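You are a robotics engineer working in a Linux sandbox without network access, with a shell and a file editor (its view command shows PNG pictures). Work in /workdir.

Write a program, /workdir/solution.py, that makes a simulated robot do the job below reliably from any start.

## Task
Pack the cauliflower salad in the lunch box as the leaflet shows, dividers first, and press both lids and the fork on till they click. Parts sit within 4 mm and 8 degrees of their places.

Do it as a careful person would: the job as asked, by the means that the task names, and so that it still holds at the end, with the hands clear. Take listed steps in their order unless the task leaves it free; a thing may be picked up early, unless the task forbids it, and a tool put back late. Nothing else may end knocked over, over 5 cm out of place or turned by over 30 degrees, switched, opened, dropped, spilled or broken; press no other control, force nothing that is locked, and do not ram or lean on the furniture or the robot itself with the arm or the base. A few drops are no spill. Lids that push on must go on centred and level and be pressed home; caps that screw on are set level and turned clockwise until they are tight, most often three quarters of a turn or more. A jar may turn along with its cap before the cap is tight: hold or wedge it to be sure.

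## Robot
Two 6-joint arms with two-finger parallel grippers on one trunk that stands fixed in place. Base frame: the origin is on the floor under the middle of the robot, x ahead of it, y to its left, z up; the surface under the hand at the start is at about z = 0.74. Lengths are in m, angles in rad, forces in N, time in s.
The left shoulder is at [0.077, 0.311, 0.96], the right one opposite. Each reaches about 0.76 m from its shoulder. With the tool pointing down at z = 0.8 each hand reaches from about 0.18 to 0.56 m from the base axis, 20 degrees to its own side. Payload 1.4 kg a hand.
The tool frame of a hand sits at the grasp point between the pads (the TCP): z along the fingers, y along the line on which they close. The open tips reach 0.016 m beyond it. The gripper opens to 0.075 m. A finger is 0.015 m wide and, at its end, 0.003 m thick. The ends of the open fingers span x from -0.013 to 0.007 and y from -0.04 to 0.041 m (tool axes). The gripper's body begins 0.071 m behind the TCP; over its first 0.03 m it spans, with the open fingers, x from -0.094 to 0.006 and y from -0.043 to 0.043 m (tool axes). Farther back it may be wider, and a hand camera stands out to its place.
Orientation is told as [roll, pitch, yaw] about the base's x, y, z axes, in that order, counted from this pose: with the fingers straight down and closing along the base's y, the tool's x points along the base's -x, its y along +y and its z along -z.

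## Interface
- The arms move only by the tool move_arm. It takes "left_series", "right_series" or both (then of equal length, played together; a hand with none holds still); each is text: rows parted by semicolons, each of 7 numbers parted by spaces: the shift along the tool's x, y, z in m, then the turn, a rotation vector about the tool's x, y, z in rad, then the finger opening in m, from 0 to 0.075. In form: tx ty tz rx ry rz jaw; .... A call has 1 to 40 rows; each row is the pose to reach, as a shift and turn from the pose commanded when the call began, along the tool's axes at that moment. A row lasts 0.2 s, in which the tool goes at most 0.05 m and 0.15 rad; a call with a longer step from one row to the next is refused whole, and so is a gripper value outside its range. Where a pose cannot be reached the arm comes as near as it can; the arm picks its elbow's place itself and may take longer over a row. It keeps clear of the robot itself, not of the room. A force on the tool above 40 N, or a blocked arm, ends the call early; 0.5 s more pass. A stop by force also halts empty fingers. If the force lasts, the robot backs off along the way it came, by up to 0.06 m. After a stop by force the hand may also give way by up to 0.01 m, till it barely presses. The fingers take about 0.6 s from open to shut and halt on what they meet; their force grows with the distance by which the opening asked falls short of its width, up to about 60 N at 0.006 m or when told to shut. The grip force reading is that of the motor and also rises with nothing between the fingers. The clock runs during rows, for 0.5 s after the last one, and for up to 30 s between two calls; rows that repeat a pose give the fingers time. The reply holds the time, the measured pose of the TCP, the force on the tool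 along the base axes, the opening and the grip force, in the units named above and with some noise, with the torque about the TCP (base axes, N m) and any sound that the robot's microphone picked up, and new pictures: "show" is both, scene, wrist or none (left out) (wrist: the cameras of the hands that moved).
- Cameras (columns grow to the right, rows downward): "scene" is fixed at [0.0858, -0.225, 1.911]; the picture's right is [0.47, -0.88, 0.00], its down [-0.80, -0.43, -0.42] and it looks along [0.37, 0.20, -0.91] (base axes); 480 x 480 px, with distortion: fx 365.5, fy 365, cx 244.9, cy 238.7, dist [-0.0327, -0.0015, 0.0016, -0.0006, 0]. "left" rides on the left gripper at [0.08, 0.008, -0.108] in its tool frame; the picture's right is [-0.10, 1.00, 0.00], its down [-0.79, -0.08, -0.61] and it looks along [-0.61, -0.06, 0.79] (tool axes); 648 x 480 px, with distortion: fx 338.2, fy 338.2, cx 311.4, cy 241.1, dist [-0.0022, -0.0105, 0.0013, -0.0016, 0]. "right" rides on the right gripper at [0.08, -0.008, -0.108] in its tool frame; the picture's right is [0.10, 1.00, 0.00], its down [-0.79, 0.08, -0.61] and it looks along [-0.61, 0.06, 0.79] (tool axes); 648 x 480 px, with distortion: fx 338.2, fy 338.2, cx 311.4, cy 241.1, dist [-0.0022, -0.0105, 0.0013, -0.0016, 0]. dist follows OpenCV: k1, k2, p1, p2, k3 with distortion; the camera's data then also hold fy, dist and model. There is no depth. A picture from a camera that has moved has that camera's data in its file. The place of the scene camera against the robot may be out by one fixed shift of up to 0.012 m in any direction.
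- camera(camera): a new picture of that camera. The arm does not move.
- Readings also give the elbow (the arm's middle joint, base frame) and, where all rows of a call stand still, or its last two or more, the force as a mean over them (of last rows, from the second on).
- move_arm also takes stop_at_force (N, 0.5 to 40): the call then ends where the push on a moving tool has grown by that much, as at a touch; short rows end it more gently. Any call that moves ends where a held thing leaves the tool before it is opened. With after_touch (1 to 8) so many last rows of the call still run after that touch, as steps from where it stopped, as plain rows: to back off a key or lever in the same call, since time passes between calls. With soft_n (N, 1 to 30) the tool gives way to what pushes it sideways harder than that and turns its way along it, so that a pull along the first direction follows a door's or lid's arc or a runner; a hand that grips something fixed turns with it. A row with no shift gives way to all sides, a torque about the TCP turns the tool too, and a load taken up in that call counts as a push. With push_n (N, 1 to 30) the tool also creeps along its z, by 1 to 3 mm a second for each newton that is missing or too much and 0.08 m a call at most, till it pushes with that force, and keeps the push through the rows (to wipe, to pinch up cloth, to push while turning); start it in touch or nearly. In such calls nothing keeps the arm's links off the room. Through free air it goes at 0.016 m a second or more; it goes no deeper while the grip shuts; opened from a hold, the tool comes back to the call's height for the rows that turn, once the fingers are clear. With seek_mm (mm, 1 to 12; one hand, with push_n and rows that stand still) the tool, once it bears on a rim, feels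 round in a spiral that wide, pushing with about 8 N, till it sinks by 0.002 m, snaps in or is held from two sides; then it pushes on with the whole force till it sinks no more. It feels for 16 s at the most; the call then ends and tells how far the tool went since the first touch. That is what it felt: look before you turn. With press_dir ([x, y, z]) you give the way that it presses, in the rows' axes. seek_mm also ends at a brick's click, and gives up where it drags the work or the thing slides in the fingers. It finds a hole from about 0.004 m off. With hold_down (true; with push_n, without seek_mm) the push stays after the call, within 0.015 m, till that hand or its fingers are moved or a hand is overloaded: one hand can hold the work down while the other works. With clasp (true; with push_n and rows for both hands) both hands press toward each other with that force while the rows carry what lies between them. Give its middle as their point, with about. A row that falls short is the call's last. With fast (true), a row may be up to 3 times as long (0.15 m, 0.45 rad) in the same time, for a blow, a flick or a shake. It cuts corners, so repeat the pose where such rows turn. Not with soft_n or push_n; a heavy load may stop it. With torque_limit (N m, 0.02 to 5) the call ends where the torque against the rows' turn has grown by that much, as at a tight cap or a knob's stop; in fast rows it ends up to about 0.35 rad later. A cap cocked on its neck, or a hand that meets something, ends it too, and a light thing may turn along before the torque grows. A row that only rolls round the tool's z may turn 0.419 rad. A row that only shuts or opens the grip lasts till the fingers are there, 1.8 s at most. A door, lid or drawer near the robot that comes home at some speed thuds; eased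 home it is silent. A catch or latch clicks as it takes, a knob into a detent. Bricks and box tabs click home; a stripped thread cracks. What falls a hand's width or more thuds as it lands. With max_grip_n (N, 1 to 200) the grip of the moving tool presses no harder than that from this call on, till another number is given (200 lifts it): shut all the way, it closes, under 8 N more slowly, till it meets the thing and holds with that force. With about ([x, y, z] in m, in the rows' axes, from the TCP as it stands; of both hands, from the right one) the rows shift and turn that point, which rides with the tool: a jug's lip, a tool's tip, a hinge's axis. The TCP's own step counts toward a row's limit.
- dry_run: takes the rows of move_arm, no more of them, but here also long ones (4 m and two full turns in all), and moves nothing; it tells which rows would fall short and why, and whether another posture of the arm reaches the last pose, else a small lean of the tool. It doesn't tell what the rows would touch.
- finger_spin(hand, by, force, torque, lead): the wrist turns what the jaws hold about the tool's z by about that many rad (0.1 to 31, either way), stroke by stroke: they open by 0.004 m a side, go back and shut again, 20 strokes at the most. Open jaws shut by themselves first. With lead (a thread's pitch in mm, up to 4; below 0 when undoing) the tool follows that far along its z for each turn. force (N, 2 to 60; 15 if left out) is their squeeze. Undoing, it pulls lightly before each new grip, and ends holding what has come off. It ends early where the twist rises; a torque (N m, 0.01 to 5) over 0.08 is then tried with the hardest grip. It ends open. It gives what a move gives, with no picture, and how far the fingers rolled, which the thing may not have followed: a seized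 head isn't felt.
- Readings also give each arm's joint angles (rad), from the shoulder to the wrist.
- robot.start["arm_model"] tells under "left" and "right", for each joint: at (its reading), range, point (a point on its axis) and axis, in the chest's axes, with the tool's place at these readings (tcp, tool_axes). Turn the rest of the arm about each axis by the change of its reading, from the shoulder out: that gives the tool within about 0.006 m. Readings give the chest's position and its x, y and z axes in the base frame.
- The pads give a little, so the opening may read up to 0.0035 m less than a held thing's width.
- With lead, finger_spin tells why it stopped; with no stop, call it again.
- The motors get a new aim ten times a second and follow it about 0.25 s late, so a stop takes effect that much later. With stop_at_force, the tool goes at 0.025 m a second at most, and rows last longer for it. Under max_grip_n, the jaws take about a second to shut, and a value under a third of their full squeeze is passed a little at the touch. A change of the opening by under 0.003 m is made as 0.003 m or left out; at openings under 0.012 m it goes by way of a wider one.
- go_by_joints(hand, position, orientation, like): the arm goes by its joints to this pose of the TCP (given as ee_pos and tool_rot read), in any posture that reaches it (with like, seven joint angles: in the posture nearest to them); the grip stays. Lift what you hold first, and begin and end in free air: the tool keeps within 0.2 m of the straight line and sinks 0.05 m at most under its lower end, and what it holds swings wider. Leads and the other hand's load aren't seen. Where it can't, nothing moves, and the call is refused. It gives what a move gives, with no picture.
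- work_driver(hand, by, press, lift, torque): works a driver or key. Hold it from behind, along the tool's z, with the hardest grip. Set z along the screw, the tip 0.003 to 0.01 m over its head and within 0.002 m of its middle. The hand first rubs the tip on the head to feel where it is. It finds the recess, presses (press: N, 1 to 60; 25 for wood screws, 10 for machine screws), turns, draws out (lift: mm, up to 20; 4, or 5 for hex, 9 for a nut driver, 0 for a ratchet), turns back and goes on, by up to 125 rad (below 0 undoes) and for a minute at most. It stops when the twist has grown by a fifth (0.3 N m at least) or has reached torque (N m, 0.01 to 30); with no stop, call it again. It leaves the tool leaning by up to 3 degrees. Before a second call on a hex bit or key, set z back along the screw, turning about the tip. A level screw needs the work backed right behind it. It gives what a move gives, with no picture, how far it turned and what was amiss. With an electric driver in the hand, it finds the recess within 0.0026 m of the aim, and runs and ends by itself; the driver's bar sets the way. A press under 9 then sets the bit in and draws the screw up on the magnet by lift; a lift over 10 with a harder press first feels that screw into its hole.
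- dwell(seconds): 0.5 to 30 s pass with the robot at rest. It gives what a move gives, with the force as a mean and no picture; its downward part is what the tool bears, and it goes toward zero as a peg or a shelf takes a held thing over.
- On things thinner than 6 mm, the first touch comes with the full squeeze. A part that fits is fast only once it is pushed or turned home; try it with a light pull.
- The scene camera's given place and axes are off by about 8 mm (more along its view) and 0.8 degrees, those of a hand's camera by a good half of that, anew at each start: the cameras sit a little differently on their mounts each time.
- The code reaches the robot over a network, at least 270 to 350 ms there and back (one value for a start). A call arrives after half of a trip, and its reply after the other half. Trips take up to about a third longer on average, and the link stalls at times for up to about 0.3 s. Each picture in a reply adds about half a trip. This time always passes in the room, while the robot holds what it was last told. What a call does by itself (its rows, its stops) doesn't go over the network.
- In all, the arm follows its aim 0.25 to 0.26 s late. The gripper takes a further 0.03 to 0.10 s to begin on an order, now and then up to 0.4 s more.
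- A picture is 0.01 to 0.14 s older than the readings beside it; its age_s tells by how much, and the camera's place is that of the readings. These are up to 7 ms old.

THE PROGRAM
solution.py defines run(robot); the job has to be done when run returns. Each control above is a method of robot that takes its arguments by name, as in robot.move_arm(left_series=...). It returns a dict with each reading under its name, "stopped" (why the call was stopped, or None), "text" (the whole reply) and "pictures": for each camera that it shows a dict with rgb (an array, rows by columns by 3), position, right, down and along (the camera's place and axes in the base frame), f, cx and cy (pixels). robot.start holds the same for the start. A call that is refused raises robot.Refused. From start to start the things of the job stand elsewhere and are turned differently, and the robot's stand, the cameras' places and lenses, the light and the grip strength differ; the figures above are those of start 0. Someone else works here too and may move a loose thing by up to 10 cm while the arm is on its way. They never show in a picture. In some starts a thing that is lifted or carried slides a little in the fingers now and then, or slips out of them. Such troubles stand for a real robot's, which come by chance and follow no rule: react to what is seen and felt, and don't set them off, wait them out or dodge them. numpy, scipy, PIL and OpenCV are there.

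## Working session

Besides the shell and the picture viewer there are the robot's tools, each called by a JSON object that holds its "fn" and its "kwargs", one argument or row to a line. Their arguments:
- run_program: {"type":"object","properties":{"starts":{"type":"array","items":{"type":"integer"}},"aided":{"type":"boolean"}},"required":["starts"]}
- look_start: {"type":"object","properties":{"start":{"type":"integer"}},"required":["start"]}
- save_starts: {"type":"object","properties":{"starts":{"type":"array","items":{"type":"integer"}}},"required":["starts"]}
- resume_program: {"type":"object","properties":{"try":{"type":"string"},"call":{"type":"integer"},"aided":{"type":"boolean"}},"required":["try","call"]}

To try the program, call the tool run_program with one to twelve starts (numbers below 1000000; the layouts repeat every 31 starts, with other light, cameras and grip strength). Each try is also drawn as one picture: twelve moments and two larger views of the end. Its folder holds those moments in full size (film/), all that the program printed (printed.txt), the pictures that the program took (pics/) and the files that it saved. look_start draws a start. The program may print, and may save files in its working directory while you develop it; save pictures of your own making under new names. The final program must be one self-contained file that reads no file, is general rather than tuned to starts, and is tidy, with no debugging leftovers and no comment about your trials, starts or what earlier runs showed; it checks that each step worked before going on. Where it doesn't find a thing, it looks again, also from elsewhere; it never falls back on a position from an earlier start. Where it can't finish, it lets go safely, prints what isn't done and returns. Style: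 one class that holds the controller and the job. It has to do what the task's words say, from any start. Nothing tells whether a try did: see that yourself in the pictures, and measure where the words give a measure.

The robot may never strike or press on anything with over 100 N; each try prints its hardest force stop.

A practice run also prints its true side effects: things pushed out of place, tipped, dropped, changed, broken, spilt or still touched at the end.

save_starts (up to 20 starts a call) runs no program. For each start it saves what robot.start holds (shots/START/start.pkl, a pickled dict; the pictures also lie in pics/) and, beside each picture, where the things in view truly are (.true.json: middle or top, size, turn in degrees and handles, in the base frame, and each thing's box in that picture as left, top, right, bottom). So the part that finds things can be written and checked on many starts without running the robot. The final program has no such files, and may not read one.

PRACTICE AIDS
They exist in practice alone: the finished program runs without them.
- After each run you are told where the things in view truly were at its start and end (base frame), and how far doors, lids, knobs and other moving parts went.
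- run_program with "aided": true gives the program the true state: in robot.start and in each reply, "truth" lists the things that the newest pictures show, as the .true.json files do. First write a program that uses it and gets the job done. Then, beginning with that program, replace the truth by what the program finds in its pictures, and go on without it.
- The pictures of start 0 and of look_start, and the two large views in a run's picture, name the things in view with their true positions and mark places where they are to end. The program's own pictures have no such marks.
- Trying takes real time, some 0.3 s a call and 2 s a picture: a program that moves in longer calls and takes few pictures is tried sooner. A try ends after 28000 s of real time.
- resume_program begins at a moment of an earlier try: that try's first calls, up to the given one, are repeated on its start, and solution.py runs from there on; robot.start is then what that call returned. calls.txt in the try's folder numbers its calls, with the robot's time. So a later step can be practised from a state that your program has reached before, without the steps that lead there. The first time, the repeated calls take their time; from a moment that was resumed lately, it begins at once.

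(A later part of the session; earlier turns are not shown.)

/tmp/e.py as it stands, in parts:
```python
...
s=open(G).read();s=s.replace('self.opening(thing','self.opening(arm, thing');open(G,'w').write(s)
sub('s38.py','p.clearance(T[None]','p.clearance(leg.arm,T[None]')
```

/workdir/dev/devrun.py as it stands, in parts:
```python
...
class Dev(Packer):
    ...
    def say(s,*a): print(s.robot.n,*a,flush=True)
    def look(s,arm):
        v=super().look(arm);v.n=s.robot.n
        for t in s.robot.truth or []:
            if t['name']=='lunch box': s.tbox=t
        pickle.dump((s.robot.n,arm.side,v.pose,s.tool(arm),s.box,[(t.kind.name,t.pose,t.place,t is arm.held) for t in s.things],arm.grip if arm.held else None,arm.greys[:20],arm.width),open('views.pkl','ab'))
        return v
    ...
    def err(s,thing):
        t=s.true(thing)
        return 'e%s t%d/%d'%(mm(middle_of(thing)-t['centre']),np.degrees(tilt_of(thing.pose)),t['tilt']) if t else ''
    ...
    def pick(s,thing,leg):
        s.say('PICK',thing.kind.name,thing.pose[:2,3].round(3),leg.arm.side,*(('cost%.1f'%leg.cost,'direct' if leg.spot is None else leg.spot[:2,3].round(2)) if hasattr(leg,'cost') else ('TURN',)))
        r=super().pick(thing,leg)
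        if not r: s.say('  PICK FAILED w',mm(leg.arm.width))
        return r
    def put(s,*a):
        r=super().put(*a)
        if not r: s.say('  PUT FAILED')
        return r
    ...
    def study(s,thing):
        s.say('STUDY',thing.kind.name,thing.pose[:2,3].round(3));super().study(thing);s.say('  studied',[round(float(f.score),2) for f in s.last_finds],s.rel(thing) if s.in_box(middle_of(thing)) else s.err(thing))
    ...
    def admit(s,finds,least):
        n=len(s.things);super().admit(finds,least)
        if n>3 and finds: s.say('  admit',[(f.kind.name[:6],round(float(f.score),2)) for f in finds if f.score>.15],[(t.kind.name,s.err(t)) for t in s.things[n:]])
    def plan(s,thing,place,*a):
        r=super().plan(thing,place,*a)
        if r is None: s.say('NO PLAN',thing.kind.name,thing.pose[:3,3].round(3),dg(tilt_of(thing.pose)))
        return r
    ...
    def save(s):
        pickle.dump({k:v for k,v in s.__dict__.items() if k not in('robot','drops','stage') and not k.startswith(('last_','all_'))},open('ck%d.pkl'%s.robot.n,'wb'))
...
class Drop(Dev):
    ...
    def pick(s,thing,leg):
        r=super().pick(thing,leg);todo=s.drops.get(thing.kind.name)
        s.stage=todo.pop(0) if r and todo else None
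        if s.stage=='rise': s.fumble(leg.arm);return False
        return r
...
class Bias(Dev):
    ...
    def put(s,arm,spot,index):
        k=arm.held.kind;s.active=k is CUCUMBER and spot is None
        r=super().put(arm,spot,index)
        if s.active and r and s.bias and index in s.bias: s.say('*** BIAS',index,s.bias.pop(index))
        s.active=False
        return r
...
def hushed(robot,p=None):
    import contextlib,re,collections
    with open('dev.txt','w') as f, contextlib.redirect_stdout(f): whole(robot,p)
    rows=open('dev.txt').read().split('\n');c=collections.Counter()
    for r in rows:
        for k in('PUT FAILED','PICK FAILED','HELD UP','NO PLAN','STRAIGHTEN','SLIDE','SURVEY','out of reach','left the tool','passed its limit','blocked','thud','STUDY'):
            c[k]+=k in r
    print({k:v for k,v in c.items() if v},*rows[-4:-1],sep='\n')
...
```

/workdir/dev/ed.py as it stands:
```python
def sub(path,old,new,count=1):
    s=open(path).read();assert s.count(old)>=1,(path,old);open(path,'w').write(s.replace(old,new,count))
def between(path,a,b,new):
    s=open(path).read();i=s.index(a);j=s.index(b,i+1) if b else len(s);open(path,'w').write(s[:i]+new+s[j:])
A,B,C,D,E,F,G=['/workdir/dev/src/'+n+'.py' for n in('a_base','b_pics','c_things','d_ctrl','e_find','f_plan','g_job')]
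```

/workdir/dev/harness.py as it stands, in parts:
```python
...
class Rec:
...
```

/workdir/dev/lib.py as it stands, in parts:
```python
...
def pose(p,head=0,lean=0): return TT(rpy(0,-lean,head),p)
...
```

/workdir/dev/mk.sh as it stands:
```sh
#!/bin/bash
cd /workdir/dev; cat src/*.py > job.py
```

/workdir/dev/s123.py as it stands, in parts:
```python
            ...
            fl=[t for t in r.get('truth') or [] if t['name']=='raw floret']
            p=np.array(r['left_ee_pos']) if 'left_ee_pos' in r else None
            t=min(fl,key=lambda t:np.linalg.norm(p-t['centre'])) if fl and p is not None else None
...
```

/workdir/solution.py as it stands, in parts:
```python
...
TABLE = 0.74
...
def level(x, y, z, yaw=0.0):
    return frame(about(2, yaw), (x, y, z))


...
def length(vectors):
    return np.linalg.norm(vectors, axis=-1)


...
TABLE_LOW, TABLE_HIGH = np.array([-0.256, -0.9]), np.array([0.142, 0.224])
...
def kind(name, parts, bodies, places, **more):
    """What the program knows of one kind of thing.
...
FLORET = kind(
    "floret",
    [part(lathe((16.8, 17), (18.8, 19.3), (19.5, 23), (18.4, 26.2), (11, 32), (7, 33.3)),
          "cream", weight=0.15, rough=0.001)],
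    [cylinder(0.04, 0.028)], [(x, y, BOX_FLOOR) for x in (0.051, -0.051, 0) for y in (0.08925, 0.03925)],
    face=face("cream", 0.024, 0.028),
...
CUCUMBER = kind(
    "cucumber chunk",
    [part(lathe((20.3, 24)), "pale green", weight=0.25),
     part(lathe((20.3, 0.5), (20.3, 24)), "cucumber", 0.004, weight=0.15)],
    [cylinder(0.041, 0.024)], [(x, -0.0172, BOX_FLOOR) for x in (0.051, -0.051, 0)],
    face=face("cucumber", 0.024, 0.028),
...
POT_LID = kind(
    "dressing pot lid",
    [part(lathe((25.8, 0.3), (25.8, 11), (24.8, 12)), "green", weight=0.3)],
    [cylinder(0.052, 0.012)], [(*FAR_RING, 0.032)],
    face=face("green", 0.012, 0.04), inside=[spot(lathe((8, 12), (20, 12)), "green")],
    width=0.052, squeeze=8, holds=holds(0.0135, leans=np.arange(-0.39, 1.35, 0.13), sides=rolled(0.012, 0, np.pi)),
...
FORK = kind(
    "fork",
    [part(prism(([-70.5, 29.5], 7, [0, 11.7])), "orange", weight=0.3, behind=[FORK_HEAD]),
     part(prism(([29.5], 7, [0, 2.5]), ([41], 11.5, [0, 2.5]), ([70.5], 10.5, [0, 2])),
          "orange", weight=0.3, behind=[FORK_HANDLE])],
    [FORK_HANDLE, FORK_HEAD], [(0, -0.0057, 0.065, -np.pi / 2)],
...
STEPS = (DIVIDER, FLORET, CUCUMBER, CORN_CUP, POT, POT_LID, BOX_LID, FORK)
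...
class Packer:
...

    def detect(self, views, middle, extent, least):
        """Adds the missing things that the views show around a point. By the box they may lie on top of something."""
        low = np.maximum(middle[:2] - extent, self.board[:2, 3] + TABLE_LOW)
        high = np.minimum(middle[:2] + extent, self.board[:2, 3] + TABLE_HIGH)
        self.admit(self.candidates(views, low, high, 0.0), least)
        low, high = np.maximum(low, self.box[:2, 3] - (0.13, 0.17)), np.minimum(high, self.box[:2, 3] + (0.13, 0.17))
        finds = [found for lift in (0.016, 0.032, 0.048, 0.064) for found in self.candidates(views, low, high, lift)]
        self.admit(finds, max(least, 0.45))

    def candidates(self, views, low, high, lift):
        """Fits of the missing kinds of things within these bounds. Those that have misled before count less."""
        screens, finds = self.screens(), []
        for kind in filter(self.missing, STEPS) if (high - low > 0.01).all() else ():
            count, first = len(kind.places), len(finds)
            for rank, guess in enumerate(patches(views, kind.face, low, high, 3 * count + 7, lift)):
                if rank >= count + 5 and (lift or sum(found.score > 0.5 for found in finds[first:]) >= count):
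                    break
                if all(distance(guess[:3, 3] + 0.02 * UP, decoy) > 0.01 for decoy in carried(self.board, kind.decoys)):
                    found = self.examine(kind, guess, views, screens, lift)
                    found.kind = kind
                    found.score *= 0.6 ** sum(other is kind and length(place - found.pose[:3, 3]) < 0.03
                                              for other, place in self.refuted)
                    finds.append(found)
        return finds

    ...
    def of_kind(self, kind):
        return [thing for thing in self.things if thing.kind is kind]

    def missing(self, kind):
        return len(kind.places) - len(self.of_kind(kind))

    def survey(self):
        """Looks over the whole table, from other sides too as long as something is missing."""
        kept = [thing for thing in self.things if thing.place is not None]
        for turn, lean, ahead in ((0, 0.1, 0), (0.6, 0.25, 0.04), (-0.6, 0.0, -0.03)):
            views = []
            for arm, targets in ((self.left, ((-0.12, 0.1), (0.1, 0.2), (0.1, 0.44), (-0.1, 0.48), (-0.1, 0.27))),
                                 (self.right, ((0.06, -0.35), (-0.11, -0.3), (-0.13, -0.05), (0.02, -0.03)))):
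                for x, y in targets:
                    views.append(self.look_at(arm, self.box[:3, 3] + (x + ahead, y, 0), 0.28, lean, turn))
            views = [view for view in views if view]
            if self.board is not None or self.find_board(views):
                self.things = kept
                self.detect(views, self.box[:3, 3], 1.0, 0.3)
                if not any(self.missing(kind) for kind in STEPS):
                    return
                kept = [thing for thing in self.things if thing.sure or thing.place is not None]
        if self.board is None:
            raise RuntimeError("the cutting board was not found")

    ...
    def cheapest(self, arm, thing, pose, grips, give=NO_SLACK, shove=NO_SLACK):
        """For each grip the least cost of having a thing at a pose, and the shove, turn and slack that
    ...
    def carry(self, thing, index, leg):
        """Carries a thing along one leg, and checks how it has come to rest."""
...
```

```bash
cd /workdir/dev; cat devrun.py; cat build.py; cat src/d_ctrl.py | sed -n 1,430p
```

```text
"""Development runner: logs against the truth and keeps checkpoints."""
from job import *
from harness import *
import glob
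NAMES={'floret':'raw floret','corn cup':'sweet corn cup','fork':'picnic fork'}
def mm(x): return np.round(np.asarray(x,float)*1e3,1).tolist()
def dg(x): return np.round(np.degrees(x),1).tolist()
class Dev(Packer):
    quiet=True
    def say(s,*a): print(s.robot.n,*a,flush=True)
    def look(s,arm):
        v=super().look(arm);v.n=s.robot.n
        for t in s.robot.truth or []:
            if t['name']=='lunch box': s.tbox=t
        pickle.dump((s.robot.n,arm.side,v.pose,s.tool(arm),s.box,[(t.kind.name,t.pose,t.place,t is arm.held) for t in s.things],arm.grip if arm.held else None,arm.greys[:20],arm.width),open('views.pkl','ab'))
        return v
    def true(s,thing):
        T=[t for t in s.robot.truth or [] if t['name']==NAMES.get(thing.kind.name,thing.kind.name)]
        return min(T,key=lambda t:length(t['centre']-middle_of(thing))) if T else None
    def err(s,thing):
        t=s.true(thing)
        return 'e%s t%d/%d'%(mm(middle_of(thing)-t['centre']),np.degrees(tilt_of(thing.pose)),t['tilt']) if t else ''
    def rel(s,thing):
        """estimated and true offset from the nearest place, in the box frame"""
        t=s.true(thing);P=min(thing.kind.places,key=lambda P:length((s.box@P)[:3,3]-thing.pose[:3,3]));m=P[:3,3]+UP*thing.kind.height/2
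        e=apply(inverse(s.box),middle_of(thing)[None])[0]-m;o='est%s t%d'%(mm(e),np.degrees(tilt_of(thing.pose)))
        if t and hasattr(s,'tbox'): o+=' TRUE%s t%d'%(mm(about(2,-yaw_of(s.box))@(np.array(t['centre'])-s.tbox['centre']+(0,0,.025))-m),t['tilt'])
        return o
    def confirm(s,thing,views,*a):
        before=thing.pose;r=super().confirm(thing,views,*a);f=s.last_confirm
        s.say('  confirm',thing.kind.name[:8],len(views),'sc%.2f seen%.2f'%(f.score,f.seen),'d',mm(f.pose[:3,3]-before[:3,3]),s.rel(thing) if s.in_box(middle_of(thing)) else s.err(thing));return r
    def follow_box(s,view):
        if s.covered(): s.say('  covered');return False
        b=s.box;r=super().follow_box(view);f=s.last_box
        if not s.quiet or not r: s.say('  box sh%.2f seen%.2f'%(f.share,f.seen),'d',mm(f.pose[:3,3]-b[:3,3]),dg(yaw_of(f.pose)-yaw_of(b)),'z',mm(f.pose[2,3]-TABLE),'e',mm(f.pose[:2,3]-s.tbox['centre'][:2]) if hasattr(s,'tbox') else '')
        return r
    def check_grip(s,arm,view):
        g=inverse(arm.grip);r=super().check_grip(arm,view);f=s.last_grip;d=offset(inverse(s.tool(arm))@f.pose,g)
        s.say('  grip sc%.2f seen%.2f'%(f.score,f.seen),'w',mm(arm.width),'d',mm(d[:3]),dg(d[3:]),s.err(arm.held));return r
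    def lower(s,arm,goal,heights,lever):
        r=super().lower(arm,goal,heights,lever);d=offset(s.tool(arm),goal)
        s.say('  down',mm(d[:3]),dg(d[3:]),'att',np.round(np.degrees(angles_of(goal))).tolist(),'F',arm.force.round(0).tolist());return r
    def line_up(s,arm,goal,entry,lever):
        r=super().line_up(arm,goal,entry,lever)
        if not r: s.say('  HELD UP',mm(offset(s.tool(arm),goal)[:3]),'F',arm.force.round(0).tolist())
        return r
    def release(s,arm):
        t=arm.held
        if s.in_box(middle_of(t)): s.say('  let go',s.rel(t).split(' TRUE')[0],'F',arm.force.round(0).tolist())
        super().release(arm)
    def pick(s,thing,leg):
        s.say('PICK',thing.kind.name,thing.pose[:2,3].round(3),leg.arm.side,*(('cost%.1f'%leg.cost,'direct' if leg.spot is None else leg.spot[:2,3].round(2)) if hasattr(leg,'cost') else ('TURN',)))
        r=super().pick(thing,leg)
        if not r: s.say('  PICK FAILED w',mm(leg.arm.width))
        return r
    def put(s,*a):
        r=super().put(*a)
        if not r: s.say('  PUT FAILED')
        return r
    def press(s,thing):
        s.say('PRESS',thing.kind.name);s.last_force=None;super().press(thing);s.say('  pressed',s.last_force,s.clicked)
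    def slide(s,thing,index,strokes):
        s.say('SLIDE',strokes.__name__,s.rel(thing));r=super().slide(thing,index,strokes)
        s.say('  slid to',s.rel(thing).split(' TRUE')[0]) if r else s.say('  NO SLIDE')
        return r
    def study(s,thing):
        s.say('STUDY',thing.kind.name,thing.pose[:2,3].round(3));super().study(thing);s.say('  studied',[round(float(f.score),2) for f in s.last_finds],s.rel(thing) if s.in_box(middle_of(thing)) else s.err(thing))
    def inspect(s,things):
        s.say('INSPECT',len(things));return super().inspect(things)
    def survey(s):
        s.say('SURVEY');super().survey();s.say('  missing',[(k.name,s.missing(k)) for k in STEPS if s.missing(k)],'unsure',[t.kind.name for t in s.things if not t.sure])
    def admit(s,finds,least):
        n=len(s.things);super().admit(finds,least)
        if n>3 and finds: s.say('  admit',[(f.kind.name[:6],round(float(f.score),2)) for f in finds if f.score>.15],[(t.kind.name,s.err(t)) for t in s.things[n:]])
    def plan(s,thing,place,*a):
        r=super().plan(thing,place,*a)
        if r is None: s.say('NO PLAN',thing.kind.name,thing.pose[:3,3].round(3),dg(tilt_of(thing.pose)))
        return r
    def prepare(s):
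        if s.box is None: super().prepare()
    def next_move(s,kind):
        s.save();return super().next_move(kind)
    def pack(s,kind):
        s.save();super().pack(kind);s.say('DONE',kind.name)
    def save(s):
        pickle.dump({k:v for k,v in s.__dict__.items() if k not in('robot','drops','stage') and not k.startswith(('last_','all_'))},open('ck%d.pkl'%s.robot.n,'wb'))
    @classmethod
    def resume(cls,robot,run,n):
        s=cls.__new__(cls);s.__dict__.update(pickle.load(open('/workdir/runs/%s/ck%d.pkl'%(run,n),'rb')));s.robot=Rec(robot);s.robot.n=n
        for t in s.things: t.kind=[k for k in STEPS if k.name==t.kind.name][0]
        s.shunned=getattr(s,'shunned',[]);s.reserved=[];s.clicked=False;s.refuted=[([k for k in STEPS if k.name==a.name][0],b) for a,b in getattr(s,'refuted',[])]
        for a in s.arms: a.slipped=False
        for t in s.things: t.doubted=getattr(t,'doubted',False)
        if run.startswith('013'):
            s.room=ROBOT_BODY+carried(s.board,[BOARD,LEAFLET,WALL])+s.room[5:]
            for t in s.of_kind(DIVIDER): t.pose,t.fast=s.seat(DIVIDER,t.place),True
        return s
class Drop(Dev):
    """Practice only: opens the fingers at chosen moments. drops: {kind name: [stage or None for each carry]}"""
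    drops={};stage=None
    def fumble(s,arm):
        s.say('*** DROP',arm.held.kind.name,s.stage,arm.held.pose[:3,3].round(3));s.stage=None
        Packer.play(s,arm,[arm.aim]*3,min(OPEN,arm.width+.012));Packer.play(s,arm,[arm.aim]*6,0.0)
    def pick(s,thing,leg):
        r=super().pick(thing,leg);todo=s.drops.get(thing.kind.name)
        s.stage=todo.pop(0) if r and todo else None
        if s.stage=='rise': s.fumble(leg.arm);return False
        return r
    def drive(s,arm,path,**o):
        if arm.held and isinstance(s.stage,float):
            super().drive(arm,path[:int(len(path)*s.stage)+1]);s.fumble(arm);return 'lost'
        return super().drive(arm,path,**o)
    def line_up(s,arm,goal,entry,lever):
        if arm.held and s.stage=='hover': s.fumble(arm)
        if arm.held and s.stage=='half': s.creep(arm,raised(goal,.035),lever);s.fumble(arm)
        return super().line_up(arm,goal,entry,lever)
def whole(robot,p=None):
    p=p or Dev(Rec(robot));t=time.time();c=time.process_time()
    p.work();p.say('END',int(time.time()-t),int(time.process_time()-c))
def only(*kinds):
    class Part(Dev):
        def review(s): pass
        def pack(s,kind):
            if any(kind is k for k in kinds): super().pack(kind)
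    return Part
class Bias(Dev):
    """Practice only: sets the first cucumbers down off their places."""
    bias=None;active=False
    def seat(s,kind,index):
        p=super().seat(kind,index)
        if kind is CUCUMBER and s.active and s.bias and index in s.bias: p=p@shift(*s.bias[index])
        return p
    def put(s,arm,spot,index):
        k=arm.held.kind;s.active=k is CUCUMBER and spot is None
        r=super().put(arm,spot,index)
        if s.active and r and s.bias and index in s.bias: s.say('*** BIAS',index,s.bias.pop(index))
        s.active=False
        return r
def _straighten(s,arm):
    s.say('STRAIGHTEN');Packer.straighten(s,arm);s.say('  straightened',bool(arm.held))
def _slot_in(s,arm,goal,heights,lever):
    z0=s.tool(arm)[2,3]-goal[2,3];r=Packer.slot_in(s,arm,goal,heights,lever)
    s.say('  SLOT from',mm(z0),'to',mm(r),'el%.2f'%arm.q[2],'F',arm.force.round(0).tolist());return r
Dev.straighten=_straighten;Dev.slot_in=_slot_in
def _straighten(s,arm):
    s.say('STRAIGHTEN');Packer.straighten(s,arm)
    if arm.held: Dev.look(s,arm);s.say('  straightened',s.err(arm.held),s.true(arm.held)['foot_top_z'])
Dev.straighten=_straighten
def hushed(robot,p=None):
    import contextlib,re,collections
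    with open('dev.txt','w') as f, contextlib.redirect_stdout(f): whole(robot,p)
    rows=open('dev.txt').read().split('\n');c=collections.Counter()
    for r in rows:
        for k in('PUT FAILED','PICK FAILED','HELD UP','NO PLAN','STRAIGHTEN','SLIDE','SURVEY','out of reach','left the tool','passed its limit','blocked','thud','STUDY'):
            c[k]+=k in r
    print({k:v for k,v in c.items() if v},*rows[-4:-1],sep='\n')
def _pull(s,way):
    s.say('PULL',mm(way));r=Packer.pull_box(s,way);s.say('  pulled',mm(r),s.box[:2,3].round(4),dg(yaw_of(s.box)),getattr(s,'tbox',{}).get('centre'));return r
Dev.pull_box=_pull
"""Writes the final program: job.py without the development hooks."""
import re,sys
s=open('/workdir/dev/job.py').read()
s=re.sub(r'^ *(self\.(last_\w+|all_finds)|found\.fills) = .*\n','',s,flags=re.M)
s=re.sub(r'\n+class Packer','\n\n\nclass Packer',s)
s=s.rstrip('\n')+'\n\n\ndef run(robot):\n    Packer(robot).work()\n'
open(sys.argv[1] if len(sys.argv)>1 else '/workdir/dev/final.py','w').write(s)

class Packer:
    """Drives the two arms and does the job."""

    def __init__(self, robot):
        self.robot = robot
        self.arms = [self.new_arm(side, robot.start) for side in ("left", "right")]
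        self.left, self.right = self.arms
        self.box = None
        self.board = None
        self.room = ROBOT_BODY
        self.things = []
        self.refuted = []
        self.shunned = []
        self.sightings = []
        self.clicked = False

    # ------------------------------------------------------------------------------ moving

    @staticmethod
    def new_arm(side, reply):
        q, picture = read_joints(side, reply), reply["pictures"][side]
        axes = Rotation.from_matrix(np.c_[picture["right"], picture["down"], picture["along"]]).as_matrix()
        return Record(side=side, q=q, aim=q.copy(), lag=FRICTION_LAG.copy(), jaw=OPEN, width=OPEN, force=np.zeros(3),
                      mount=inverse(forward(side, q)) @ frame(axes, picture["position"]),
                      errors=USUAL_ERRORS.copy(), tips=None, greys=[],
                      parked=False, held=None, grip=None, slipped=False)

    def other(self, arm):
        return self.left if arm is self.right else self.right

    @staticmethod
    def tool(arm):
        return true_tool(arm.side, arm.errors, arm.q)

    @staticmethod
    def joints(arm, tools):
        """The joint readings at which the tool truly has these poses."""
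        q = backward(arm.side, inverse(stand_error(arm.side, arm.errors)) @ tools)
        return q - joint_errors(arm.errors, q - arm.errors[:6])

    def reach(self, arm, tools):
        """How far each pose keeps the joints from their limits; negative where it is out of reach."""
        q = self.joints(arm, tools)
        room = np.minimum(q + FRICTION_LAG[0] - JOINT_LOW, JOINT_HIGH - q - FRICTION_LAG[1])
        return np.nan_to_num(room.min(-1), nan=-1.0) - 0.02

    def play(self, arm, aims, jaws, **options):
        """Sends commanded joint angles as rows and takes in the reply. Tells why it stopped, if it did."""
        rows, last = [], arm.aim
        for aim, jaw in zip(aims, np.broadcast_to(jaws, len(aims))):
            step = offset(forward(arm.side, aim), forward(arm.side, last))
            count = int(max(length(step[:3]) / 0.045, length(step[3:]) / 0.135)) + 1
            rows += [(last + (aim - last) * k / count, jaw) for k in range(1, count + 1)]
            last = aim
        for first in range(0, len(rows), 40):
            batch = rows[first:first + 40]
            steps = inverse(forward(arm.side, arm.aim)) @ forward(arm.side, np.array([aim for aim, _ in batch]))
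            numbers = np.c_[offset(steps, np.eye(4)), [jaw for _, jaw in batch]]
            series = "; ".join(" ".join(f"{n:.6f}" for n in row) for row in numbers)
            reply = self.robot.move_arm(**{arm.side + "_series": series}, **options)
            arm.aim, arm.jaw = batch[-1]
            self.take_in(arm, reply)
            if reply["stopped"]:        # a stop also makes the idle arm's measured pose its commanded one
                self.other(arm).aim = read_joints(self.other(arm).side, reply)
            if reply["stopped"] or "out of reach" in reply["text"]:
                self.hold_still(arm)
                return reply["stopped"] or "out of reach"
        return None

    def hold_still(self, arm):
        """After a call that fell short, makes the arm's present pose, or one a little higher, the commanded one."""
        for back in (0, 0.02, 0.06):
            arm.aim = np.clip(arm.motor - (0, back, 0, 0, 0, 0), JOINT_LOW + 0.01 + back, JOINT_HIGH - 0.01 - back)
            pose = forward(arm.side, arm.aim)
            heading, lean, roll = angles_of(pose).tolist()
            try:
                self.robot.go_by_joints(hand=arm.side, position=pose[:3, 3].tolist(),
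                                        orientation=[roll, -lean, heading])
                break
            except self.robot.Refused:
                arm.aim = arm.motor
        self.take_in(arm, self.robot.dwell(seconds=0.5))

    def take_in(self, arm, reply):
        arm.motor = read_joints(arm.side, reply)
        arm.q = np.clip(arm.q, arm.motor - BACKLASH, arm.motor + BACKLASH)
        arm.width = reply[arm.side + "_gripper_width"]
        arm.force = np.array(reply.get(arm.side + "_mean force", reply[arm.side + "_ft_force"]))
        sounds = [row for row in reply["text"].split("\n") if row.startswith("heard")]
        self.clicked |= any("click" in sound or "snap" in sound for sound in sounds)
        if arm.held:
            pose = arm.held.pose = self.tool(arm) @ inverse(arm.grip)
            if arm.width < 0.4 * arm.held.kind.width:
                landing = min(pose[2, 3], TABLE + BOX_SIZE[2] * self.in_box(pose[:3, 3]))
                arm.held.pose = level(*pose[:2, 3], landing, yaw_of(pose))
                arm.held.sure, arm.held, arm.slipped = False, None, True

    def follow(self, arm, goals, **options):
        """Moves through joint angles, leading each joint by the lag that its friction causes."""
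        aims, anchor, way, run = [], arm.q, np.zeros(6), np.zeros(6)
< truncated lines 268-325 >
... as it gets. Tells whether it moved at all."""
        steps = 0
        while steps < 4 and self.creep(arm, goal, lever, free):
            steps += 1
        return steps > 0

    def set_jaw(self, arm, jaw, **options):
        self.play(arm, [arm.aim] * 3, np.clip(jaw, 0, OPEN), **options)

    # ------------------------------------------------------------------------------ keeping clear

    def solids(self, skip, shape):
        return [block for thing in self.things if thing is not skip
                for block in carried(thing.pose, getattr(thing.kind, shape))]

    def obstacles(self, skip=None):
        box = [] if self.box is None else carried(self.box, BOX_WALLS + BOX_RIBS)
        return self.room + box + self.solids(skip, "bodies")

    def screens(self, skip=None):
        return self.room + carried(self.box, BOX_WALLS + BOX_RIBS + BOX_SOCKETS) + self.solids(skip, "screens")

    @staticmethod
    def clearance(arm, tools, points, blocks, most=0.05):
        """For each tool pose the least distance of the wrist and of these points of the hand from
        the table and the solids. What is far from the fingers is less surely placed."""
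        motor = wrist_motor(arm.side, tools)
        world = np.concatenate([apply(tools, points), motor], -2)
        doubt = np.r_[0.004 * ramp(-points[:, 2], 0.03, 0.06), np.full(motor.shape[-2], 0.007)]
        least = np.minimum(world[..., 2] - TABLE, nearest(world, blocks, most + 0.007))
        return np.minimum((least - doubt).min(-1), most)

    @staticmethod
    def bulk(arm):
        """Points on the hand and its load, in the tool frame."""
        points = hand_points(max(arm.width, 0.02))
        return np.vstack([points, apply(inverse(arm.grip), arm.held.kind.edges)]) if arm.held else points

    def stretch(self, arm, start, end):
        """Tool poses from start to end: on a line, or by the joints where that is out of reach
        and nothing can spill."""
        step, turn = (0.02, 0.07) if arm.held else (0.03, 0.09)
        path, (a, b) = line(start, end, step, turn), self.joints(arm, np.array([start, end]))
        may_tilt = not (arm.held and arm.held.kind.spills)
        if self.reach(arm, path).min() < -0.015 and np.isfinite(b - a).all() and may_tilt:
            share = eased(max(len(path) / 1.25, np.abs(b - a).max() / turn))
            return true_tool(arm.side, arm.errors, a + share * (b - a))
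        return path

    def route(self, arm, goal, margin):
        """Tool poses to the goal that keep the hand and its load clear, by way of two corners if need be."""
        start, points, blocks = self.tool(arm), self.bulk(arm), self.obstacles(arm.held)
        ends = np.array([start, goal])
        spare = self.clearance(arm, ends, points, blocks) - 0.002
        detours = [[]]
        for back, rise in sorted(grid([0, 0.04, 0.08, 0.13, 0.2], [0, 0.03, 0.07]), key=length)[1:]:
            top, front = max(start[2, 3], goal[2, 3]) + rise, max(start[0, 3], goal[0, 3]) - back
            corners = [frame(end[:3, :3], (min(end[0, 3], front), end[1, 3], top)) for end in (start, goal)]
            detours += [corners, corners[:1], corners[1:]]
        best, best_room = None, -np.inf
        for corners in detours:
            stops = [start] + corners + [goal]
            path = np.vstack([self.stretch(arm, a, b) for a, b in zip(stops, stops[1:])])
            jump = np.abs(np.diff(self.joints(arm, path), axis=0)).max(initial=0)
            if self.reach(arm, path).min() < -0.015 or jump > 0.35:
                continue
            room = self.clearance(arm, path, points, blocks, margin + 0.005)
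            need = np.minimum(margin, (spare + 0.15 * length(path[:, None, :3, 3] - ends[:, :3, 3])).min(1))
            if (room >= need).all():
                return path
            if (room >= np.minimum(need, need / 2)).all() and (room - need).min() > best_room:
                best, best_room = path, (room - need).min()
        return best

    def travel(self, arm, goal, margin=0.015):
        """Goes to a pose through free air, by way of the arm's own side if need be, and with the other
        arm out of the way. Tells whether it got there."""
        self.park(self.other(arm))
        path = self.route(arm, goal, margin)
        if path is None and not arm.parked:
            self.park(arm)
            path = self.route(arm, goal, margin)
        arm.parked = arm.slipped = False
        return path is not None and not self.drive(arm, path)

    def park(self, arm):
        """Takes the arm back to its side; a load stays level."""
        sign = 1 if arm is self.left else -1
        for _ in range(3):
            if not arm.parked:
                lean, roll = angles_of(self.tool(arm))[1:] if arm.held else (0.25, 0.0)
                path = self.route(arm, frame(attitude(sign * 0.5, lean, roll), (0.31, sign * 0.46, 0.98)), 0.03)
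                if path is None:
                    self.rise(arm, 0.03)
                else:
                    arm.parked = not self.drive(arm, path)

    @staticmethod
    def above(arm, tool, height, plumb=False):
        """Poses at these heights over a pose of the tool. Unless the way is to be plumb, empty fingers
        first slide in their own plane, past what is between them."""
        across = tool[:3, 1]
        slant = np.zeros(3) if arm.held or plumb else across * (1, 1, 0) * across[2] / (across[2] ** 2 - 1)
        return frame(pos=np.multiply.outer(height, UP) + np.multiply.outer(np.minimum(height, 0.025), slant)) @ tool

    def rise(self, arm, height=HOVER, plumb=False):
        """Lifts the tool: by the shoulder alone where the straight way out from among the things is out of reach."""
        start = self.tool(arm)
        path = self.above(arm, start, line(start, raised(start, height), step=0.008)[:, 2, 3] - start[2, 3], plumb)
        path = path[np.logical_and.accumulate(self.reach(arm, path) > -0.02)]
        if len(path):
            self.drive(arm, path)
        rest = min(start[2, 3] + height, TABLE + 0.17) - self.tool(arm)[2, 3]
        if rest > height / 2 > len(path) * 0.008:
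            self.swing(arm, rest)

    # ------------------------------------------------------------------------------ looking

    def look(self, arm):
        """A picture from the arm's camera, with its colours balanced on the gripper's grey."""
        picture = self.robot.camera(camera=arm.side)["pictures"][arm.side]
        view = Record(arm=arm, q=arm.q, pose=self.camera_pose(arm, arm.errors, arm.q), colours={},
                      image=picture["rgb"].astype(np.float32), centre=np.array([picture["cx"], picture["cy"]]),
                      focal=np.array([picture["f"], picture.get("fy", picture["f"])]),
                      dist=np.array(picture.get("dist", np.zeros(5))))
        gripper = gripper_mask(view, true_mount(arm.mount, arm.errors), arm.width)
        view.gripper = np.float32(cv2.dilate(gripper, disc(10 if arm.tips is None else 2)))
        if len(arm.greys) < 20:
            arm.greys.append(grey_of(view.image[cv2.erode(gripper, disc(20)) > 0]))
        gain = GRIPPER_GREY / np.mean(arm.greys, 0)
        view.ceiling = 255 * gain.min()
        view.image = np.float32(np.minimum(view.image * gain, view.ceiling))
        return view

    @staticmethod
    def camera_pose(arm, errors, q):
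        return true_tool(arm.side, errors, q) @ true_mount(arm.mount, errors)

    def viewpoints(self, arm, target, ranges, margin, rolls=(0.0,), depression=0.33):
        """Free tool poses from which the target shows in the part of the picture that the gripper leaves free."""
        bearing = np.arctan2(*(target - SHOULDER[arm.side])[1::-1])
        headings, leans = bearing + np.arange(-1.2, 1.21, 0.2), np.arange(-0.15, 0.8, 0.15)
        heading, lean, roll, far = grid(headings, leans, rolls, ranges).T
        mount = true_mount(arm.mount, arm.errors)
        aim = mount[:3, 3] + far[:, None] * (mount[:3, :3] @ unit(np.array([0, -depression, 1])))
        rot = attitude(heading, lean, roll)
        tools = frame(rot, target - np.einsum("nij,nj->ni", rot, aim))
        tools = tools[self.reach(arm, tools) > 0.03]
        return tools[self.clearance(arm, tools, hand_points(OPEN), self.obstacles(), margin + 0.01) > margin]

    def look_at(self, arm, target, far, lean, turn, margin=0.02):
        """Takes a picture of a place from about that far, with about that lean and turn of the hand."""
        tools = self.viewpoints(arm, target, far * np.array([1, 1.15, 1.35]), margin)
        heading = turn + 0.7 * np.arctan2(*(target - SHOULDER[arm.side])[1::-1])
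        cost = [length((angles_of(tool)[:2] - (heading, lean)) * (0.5, 1))
                + 4 * abs(length((tool @ arm.mount)[:3, 3] - target) - far) for tool in tools]
        for index in np.argsort(cost)[:6]:
            if self.travel(arm, tools[index], margin):
                return self.look(arm)
        return None

    # ------------------------------------------------------------------------------ calibration

    def find_box(self, view):
        """The box by this view alone. At first sight its rings have to show which way round it stands."""
        best = None
        for guess in box_guesses(view):
            for turn in (0, np.pi) if self.box is None else (np.pi * (self.box[0, 0] < 0),):
                found = self.fit_box(view, guess @ level(0, 0, 0, turn))
                rings = fit([view], found.pose, BOX_RINGS, [1e-4] * 6, (3,))
                if found.seen > 0.4 and found.share > (best.share if best else 0.75):
                    best = found if self.box is not None or rings.share > 0.7 and rings.visible > 12 else best
            if best and best.share > 0.87:
                break
        return best

    @staticmethod
    def fit_box(view, guess):
        spread = [0.02] * 3 + [0.07] * 3
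        rough = fit([view], guess, [BOX_SHELL], spread, (60, 40, 25, 12, 6)).pose
        return fit([view], rough, [BOX_SHELL] + BOX_RINGS, spread, (5, 3, 3))

    def add_sighting(self, view, found):
        """Keeps where a camera saw the box, weighted by the fit and by the play of the joints. One
        that disagrees with the others shows that the box was moved, or else is thrown away."""
        play = jacobian(view.arm.side, view.q, found.pose[:3, 3]) * 0.0014
        weight = np.linalg.cholesky(np.linalg.inv(2 * np.linalg.inv(found.information) + play @ play.T)).T
        stay = self.sightings[-1].stay if self.sightings else 0
        sighting = Record(view=view, box=inverse(view.pose) @ found.pose, weight=weight, stay=stay, guess=found.pose)
        before = [arm.errors for arm in self.arms], self.box
        self.sightings.append(sighting)
        for _ in self.sightings[-2:]:
            if self.solve_errors() < 6:
                return True
            (self.left.errors, self.right.errors), self.box = before
            sighting.stay += 1
        self.sightings.pop()
        return False

    def solve_errors(self):
        """Finds the arms' errors that agree with all sightings of the box, which may have been moved
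        between stays, and with the fingertips' places in the pictures. Tells the last misfit."""
        size = len(USUAL_ERRORS)
        firsts = {sighting.stay: sighting.guess for sighting in self.sightings}

        def misfits(x):
            out, stays = [], x[2 * size:].reshape(-1, 3)
            boxes = frame(about(2, stays[:, 2]), np.c_[stays[:, :2], np.full(len(stays), TABLE)])
            for arm, errors in zip(self.arms, x[:2 * size].reshape(2, -1)):
                own = [s for s in self.sightings if s.view.arm is arm]
                out.append((errors - USUAL_ERRORS) / ERROR_SPREAD)
                if own:
                    cameras = self.camera_pose(arm, errors, np.array([s.view.q for s in own]))
                    gaps = offset(cameras @ np.array([s.box for s in own]), boxes[[s.stay for s in own]])
                    for sighting, gap in zip(own, gaps):
                        sighting.misfit = sighting.weight @ gap
                        out.append(sighting.misfit)
                if arm.tips is not None:
                    tips = (FINGERTIP + (0, OPEN / 2, 0)) * np.array([[1, -1, 1], [1, 1, 1]])
                    pixels = lens(own[0].view, apply(inverse(true_mount(arm.mount, errors)), tips))
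                    out.append((pixels - arm.tips).ravel() / 0.4)
            return np.concatenate(out)

        start = np.r_[self.left.errors, self.right.errors, np.ravel([(*p[:2, 3], yaw_of(p)) for p in firsts.values()])]
        result = least_squares(misfits, start, loss="soft_l1", f_scale=3, x_scale=0.01, ftol=1e-4, max_nfev=25)
        self.left.errors, self.right.errors = result.x[:2 * size].reshape(2, -1)
        self.box = level(*result.x[-3:-1], TABLE, result.x[-1])
        for sighting in self.sightings:
            sighting.view.pose = self.camera_pose(sighting.view.arm, sighting.view.arm.errors, sighting.view.q)
        return np.abs(self.sightings[-1].misfit).max()

    def calibrate(self, arm, count=12):
        """Looks at the box from postures that differ as much as they can."""
        visited, views = [], []
        for _ in range(count + 6):
            margin = 0.06 if len(views) < 2 else 0.03
            tools = self.viewpoints(arm, self.box[:3, 3] + 0.025 * UP, (0.23, 0.27, 0.32), margin,
                                    (-0.45, -0.2, 0, 0.2, 0.45))
            q = self.joints(arm, tools)
            spread = length(q[:, None] - np.array(visited)).min(1) if views else -length(q - np.median(q, 0))
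            if visited and not views:
                spread[length(q[:, None] - np.array(visited)).min(1) < 0.3] = -np.inf
            visited.append(q[spread.argmax()])
            if not self.travel(arm, tools[spread.argmax()], margin):
                continue
            view = self.look(arm)
            found = self.fit_box(view, self.box)
            if found.share < 0.75 or found.seen < 0.4:
                found = self.find_box(view)
            if found and self.add_sighting(view, found):
                views.append(view)
            if len(views) == count:
                break
        arm.tips = fingertip_pixels(views)
        self.solve_errors()

    def locate_box(self):
        """First sight of the box, and a cautious guess at the leaflet behind it."""
        for y, lean in grid((-0.06, 0.06, -0.2), (0.3, 0.5, 0.12)):
            self.travel(self.right, frame(attitude(0.2, lean), (0.37, y, 1.0)))
            view = self.look(self.right)
            found = self.find_box(view)
            if found and self.add_sighting(view, found):
                (x, y), self.sightings = self.box[:2, 3], []
                self.room = ROBOT_BODY + [solid(frame(about(1, 0.15), (x + 0.15, y, TABLE)), (0.1, 2.0, 0.6)),
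                                          solid(shift(x, y, TABLE), (1.0, 2.0, 0.05))]
                return
        raise RuntimeError("the lunch box was not found")
```

```bash
cd /workdir/dev; cat > e_.py <<'EOF'
from ed import *
between(E,'    def detect(self, views, middle, extent, least):','    def candidates(','''    def detect(self, views, middle, extent, least, thorough=False):
        """Adds the missing things that the views show around a point. By the box they are also sought
        on top of something, and in a thorough search everywhere."""
        low = np.maximum(middle[:2] - extent, self.board[:2, 3] + TABLE_LOW)
        high = np.minimum(middle[:2] + extent, self.board[:2, 3] + TABLE_HIGH)
        self.admit(self.candidates(views, low, high, 0.0), least)
        near = np.inf if thorough else (0.13, 0.17)
        low, high = np.maximum(low, self.box[:2, 3] - near), np.minimum(high, self.box[:2, 3] + near)
        finds = [found for lift in (0.016, 0.032, 0.048, 0.064) for found in self.candidates(views, low, high, lift)]
        self.admit(finds, max(least, 0.45))

''')
sub(E,'self.detect(views, self.box[:3, 3], 1.0, 0.3)','self.detect(views, self.box[:3, 3], 1.0, 0.3, thorough=turn != 0)')
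EOF
python e_.py; ./mk.sh
cat > sol_stack.py <<'EOF'
import sys; sys.path.insert(0,'/workdir/dev')
from devrun import *
class T(Dev):
    """Practice only: sets one thing on top of another, forgets it and lets the program find it."""
    def review(s): pass
    def pack(s,kind):
        if kind is not FORK: return
        s.save()
        case=int(abs(s.robot.start['left_ee_pos'][0])*1e4)%4
        top,base,h=[(FLORET,CUCUMBER,.024),(FLORET,CUCUMBER,.024),(POT_LID,CUCUMBER,.024),(CUCUMBER,CUCUMBER,.024)][case]
        done=None
        for b in sorted(s.of_kind(base),key=lambda t:t.pose[0,3]):
            for t in sorted(s.of_kind(top),key=lambda t:t.pose[0,3]):
                if t is b: continue
                leg=s.plan(t,None)
                spot=level(*b.pose[:2,3],b.pose[2,3]+h+.001)
                if leg and np.isfinite(s.cheapest(leg.arm,t,spot,leg.hold[None])[0][0]):
                    done=(t,b,leg,spot);break
            if done: break
        t,b,leg,spot=done
        s.say('*** STACK',top.name,'on',base.name,spot[:3,3].round(3))
        if not (s.pick(t,leg) and s.put(leg.arm,spot,None)): s.say('*** no stack');return
        s.look(leg.arm);s.say('*** stacked',s.err(t))
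        t.pose=level(*(spot[:2,3]+(-.02,-.07)),TABLE);t.sure=False
        s.save();c=time.process_time()
        s.study(t)
        s.say('*** FOUND','cpu',int(time.process_time()-c),[(k.name,s.missing(k)) for k in STEPS if s.missing(k)],[(x.kind.name,x.pose[:3,3].round(3).tolist(),x.sure) for x in s.things if length(x.pose[:2,3]-spot[:2,3])<.03])
        up=[x for x in s.of_kind(top) if length(x.pose[:3,3]-spot[:3,3])<.015]
        if not up: return
        t=up[0]
        if not t.sure: s.study(t)
        t=min(s.of_kind(top),key=lambda x:length(x.pose[:3,3]-spot[:3,3]))
        leg=s.plan(t,None if top is POT_LID else 0)
        if leg: s.carry(t,None if top is POT_LID else 0,leg);s.say('*** CARRIED',t.place,s.err(t))
def run(robot): hushed(robot,T(Rec(robot)))
EOF
cp sol_stack.py ../solution.py; grep -n "start" harness.py | head
```

```text
6:        s.r=robot;s.Refused=robot.Refused;s.start=robot.start;s.n=0;s.f=open('log.pkl','wb');s.truth=robot.start.get('truth');s.put('start',{},robot.start);s.last=robot.start
14:            notes=[l for l in r['text'].split('\n') if l and not l.startswith(('left_','right_','chest','time','stops so','left joints allow','right joints allow'))]
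27:    def __init__(s,path,at=0): s.L=load(path);s.start=decode(s.L[0][2]);s.n=at;s.Refused=KeyError;s.truth=None
```

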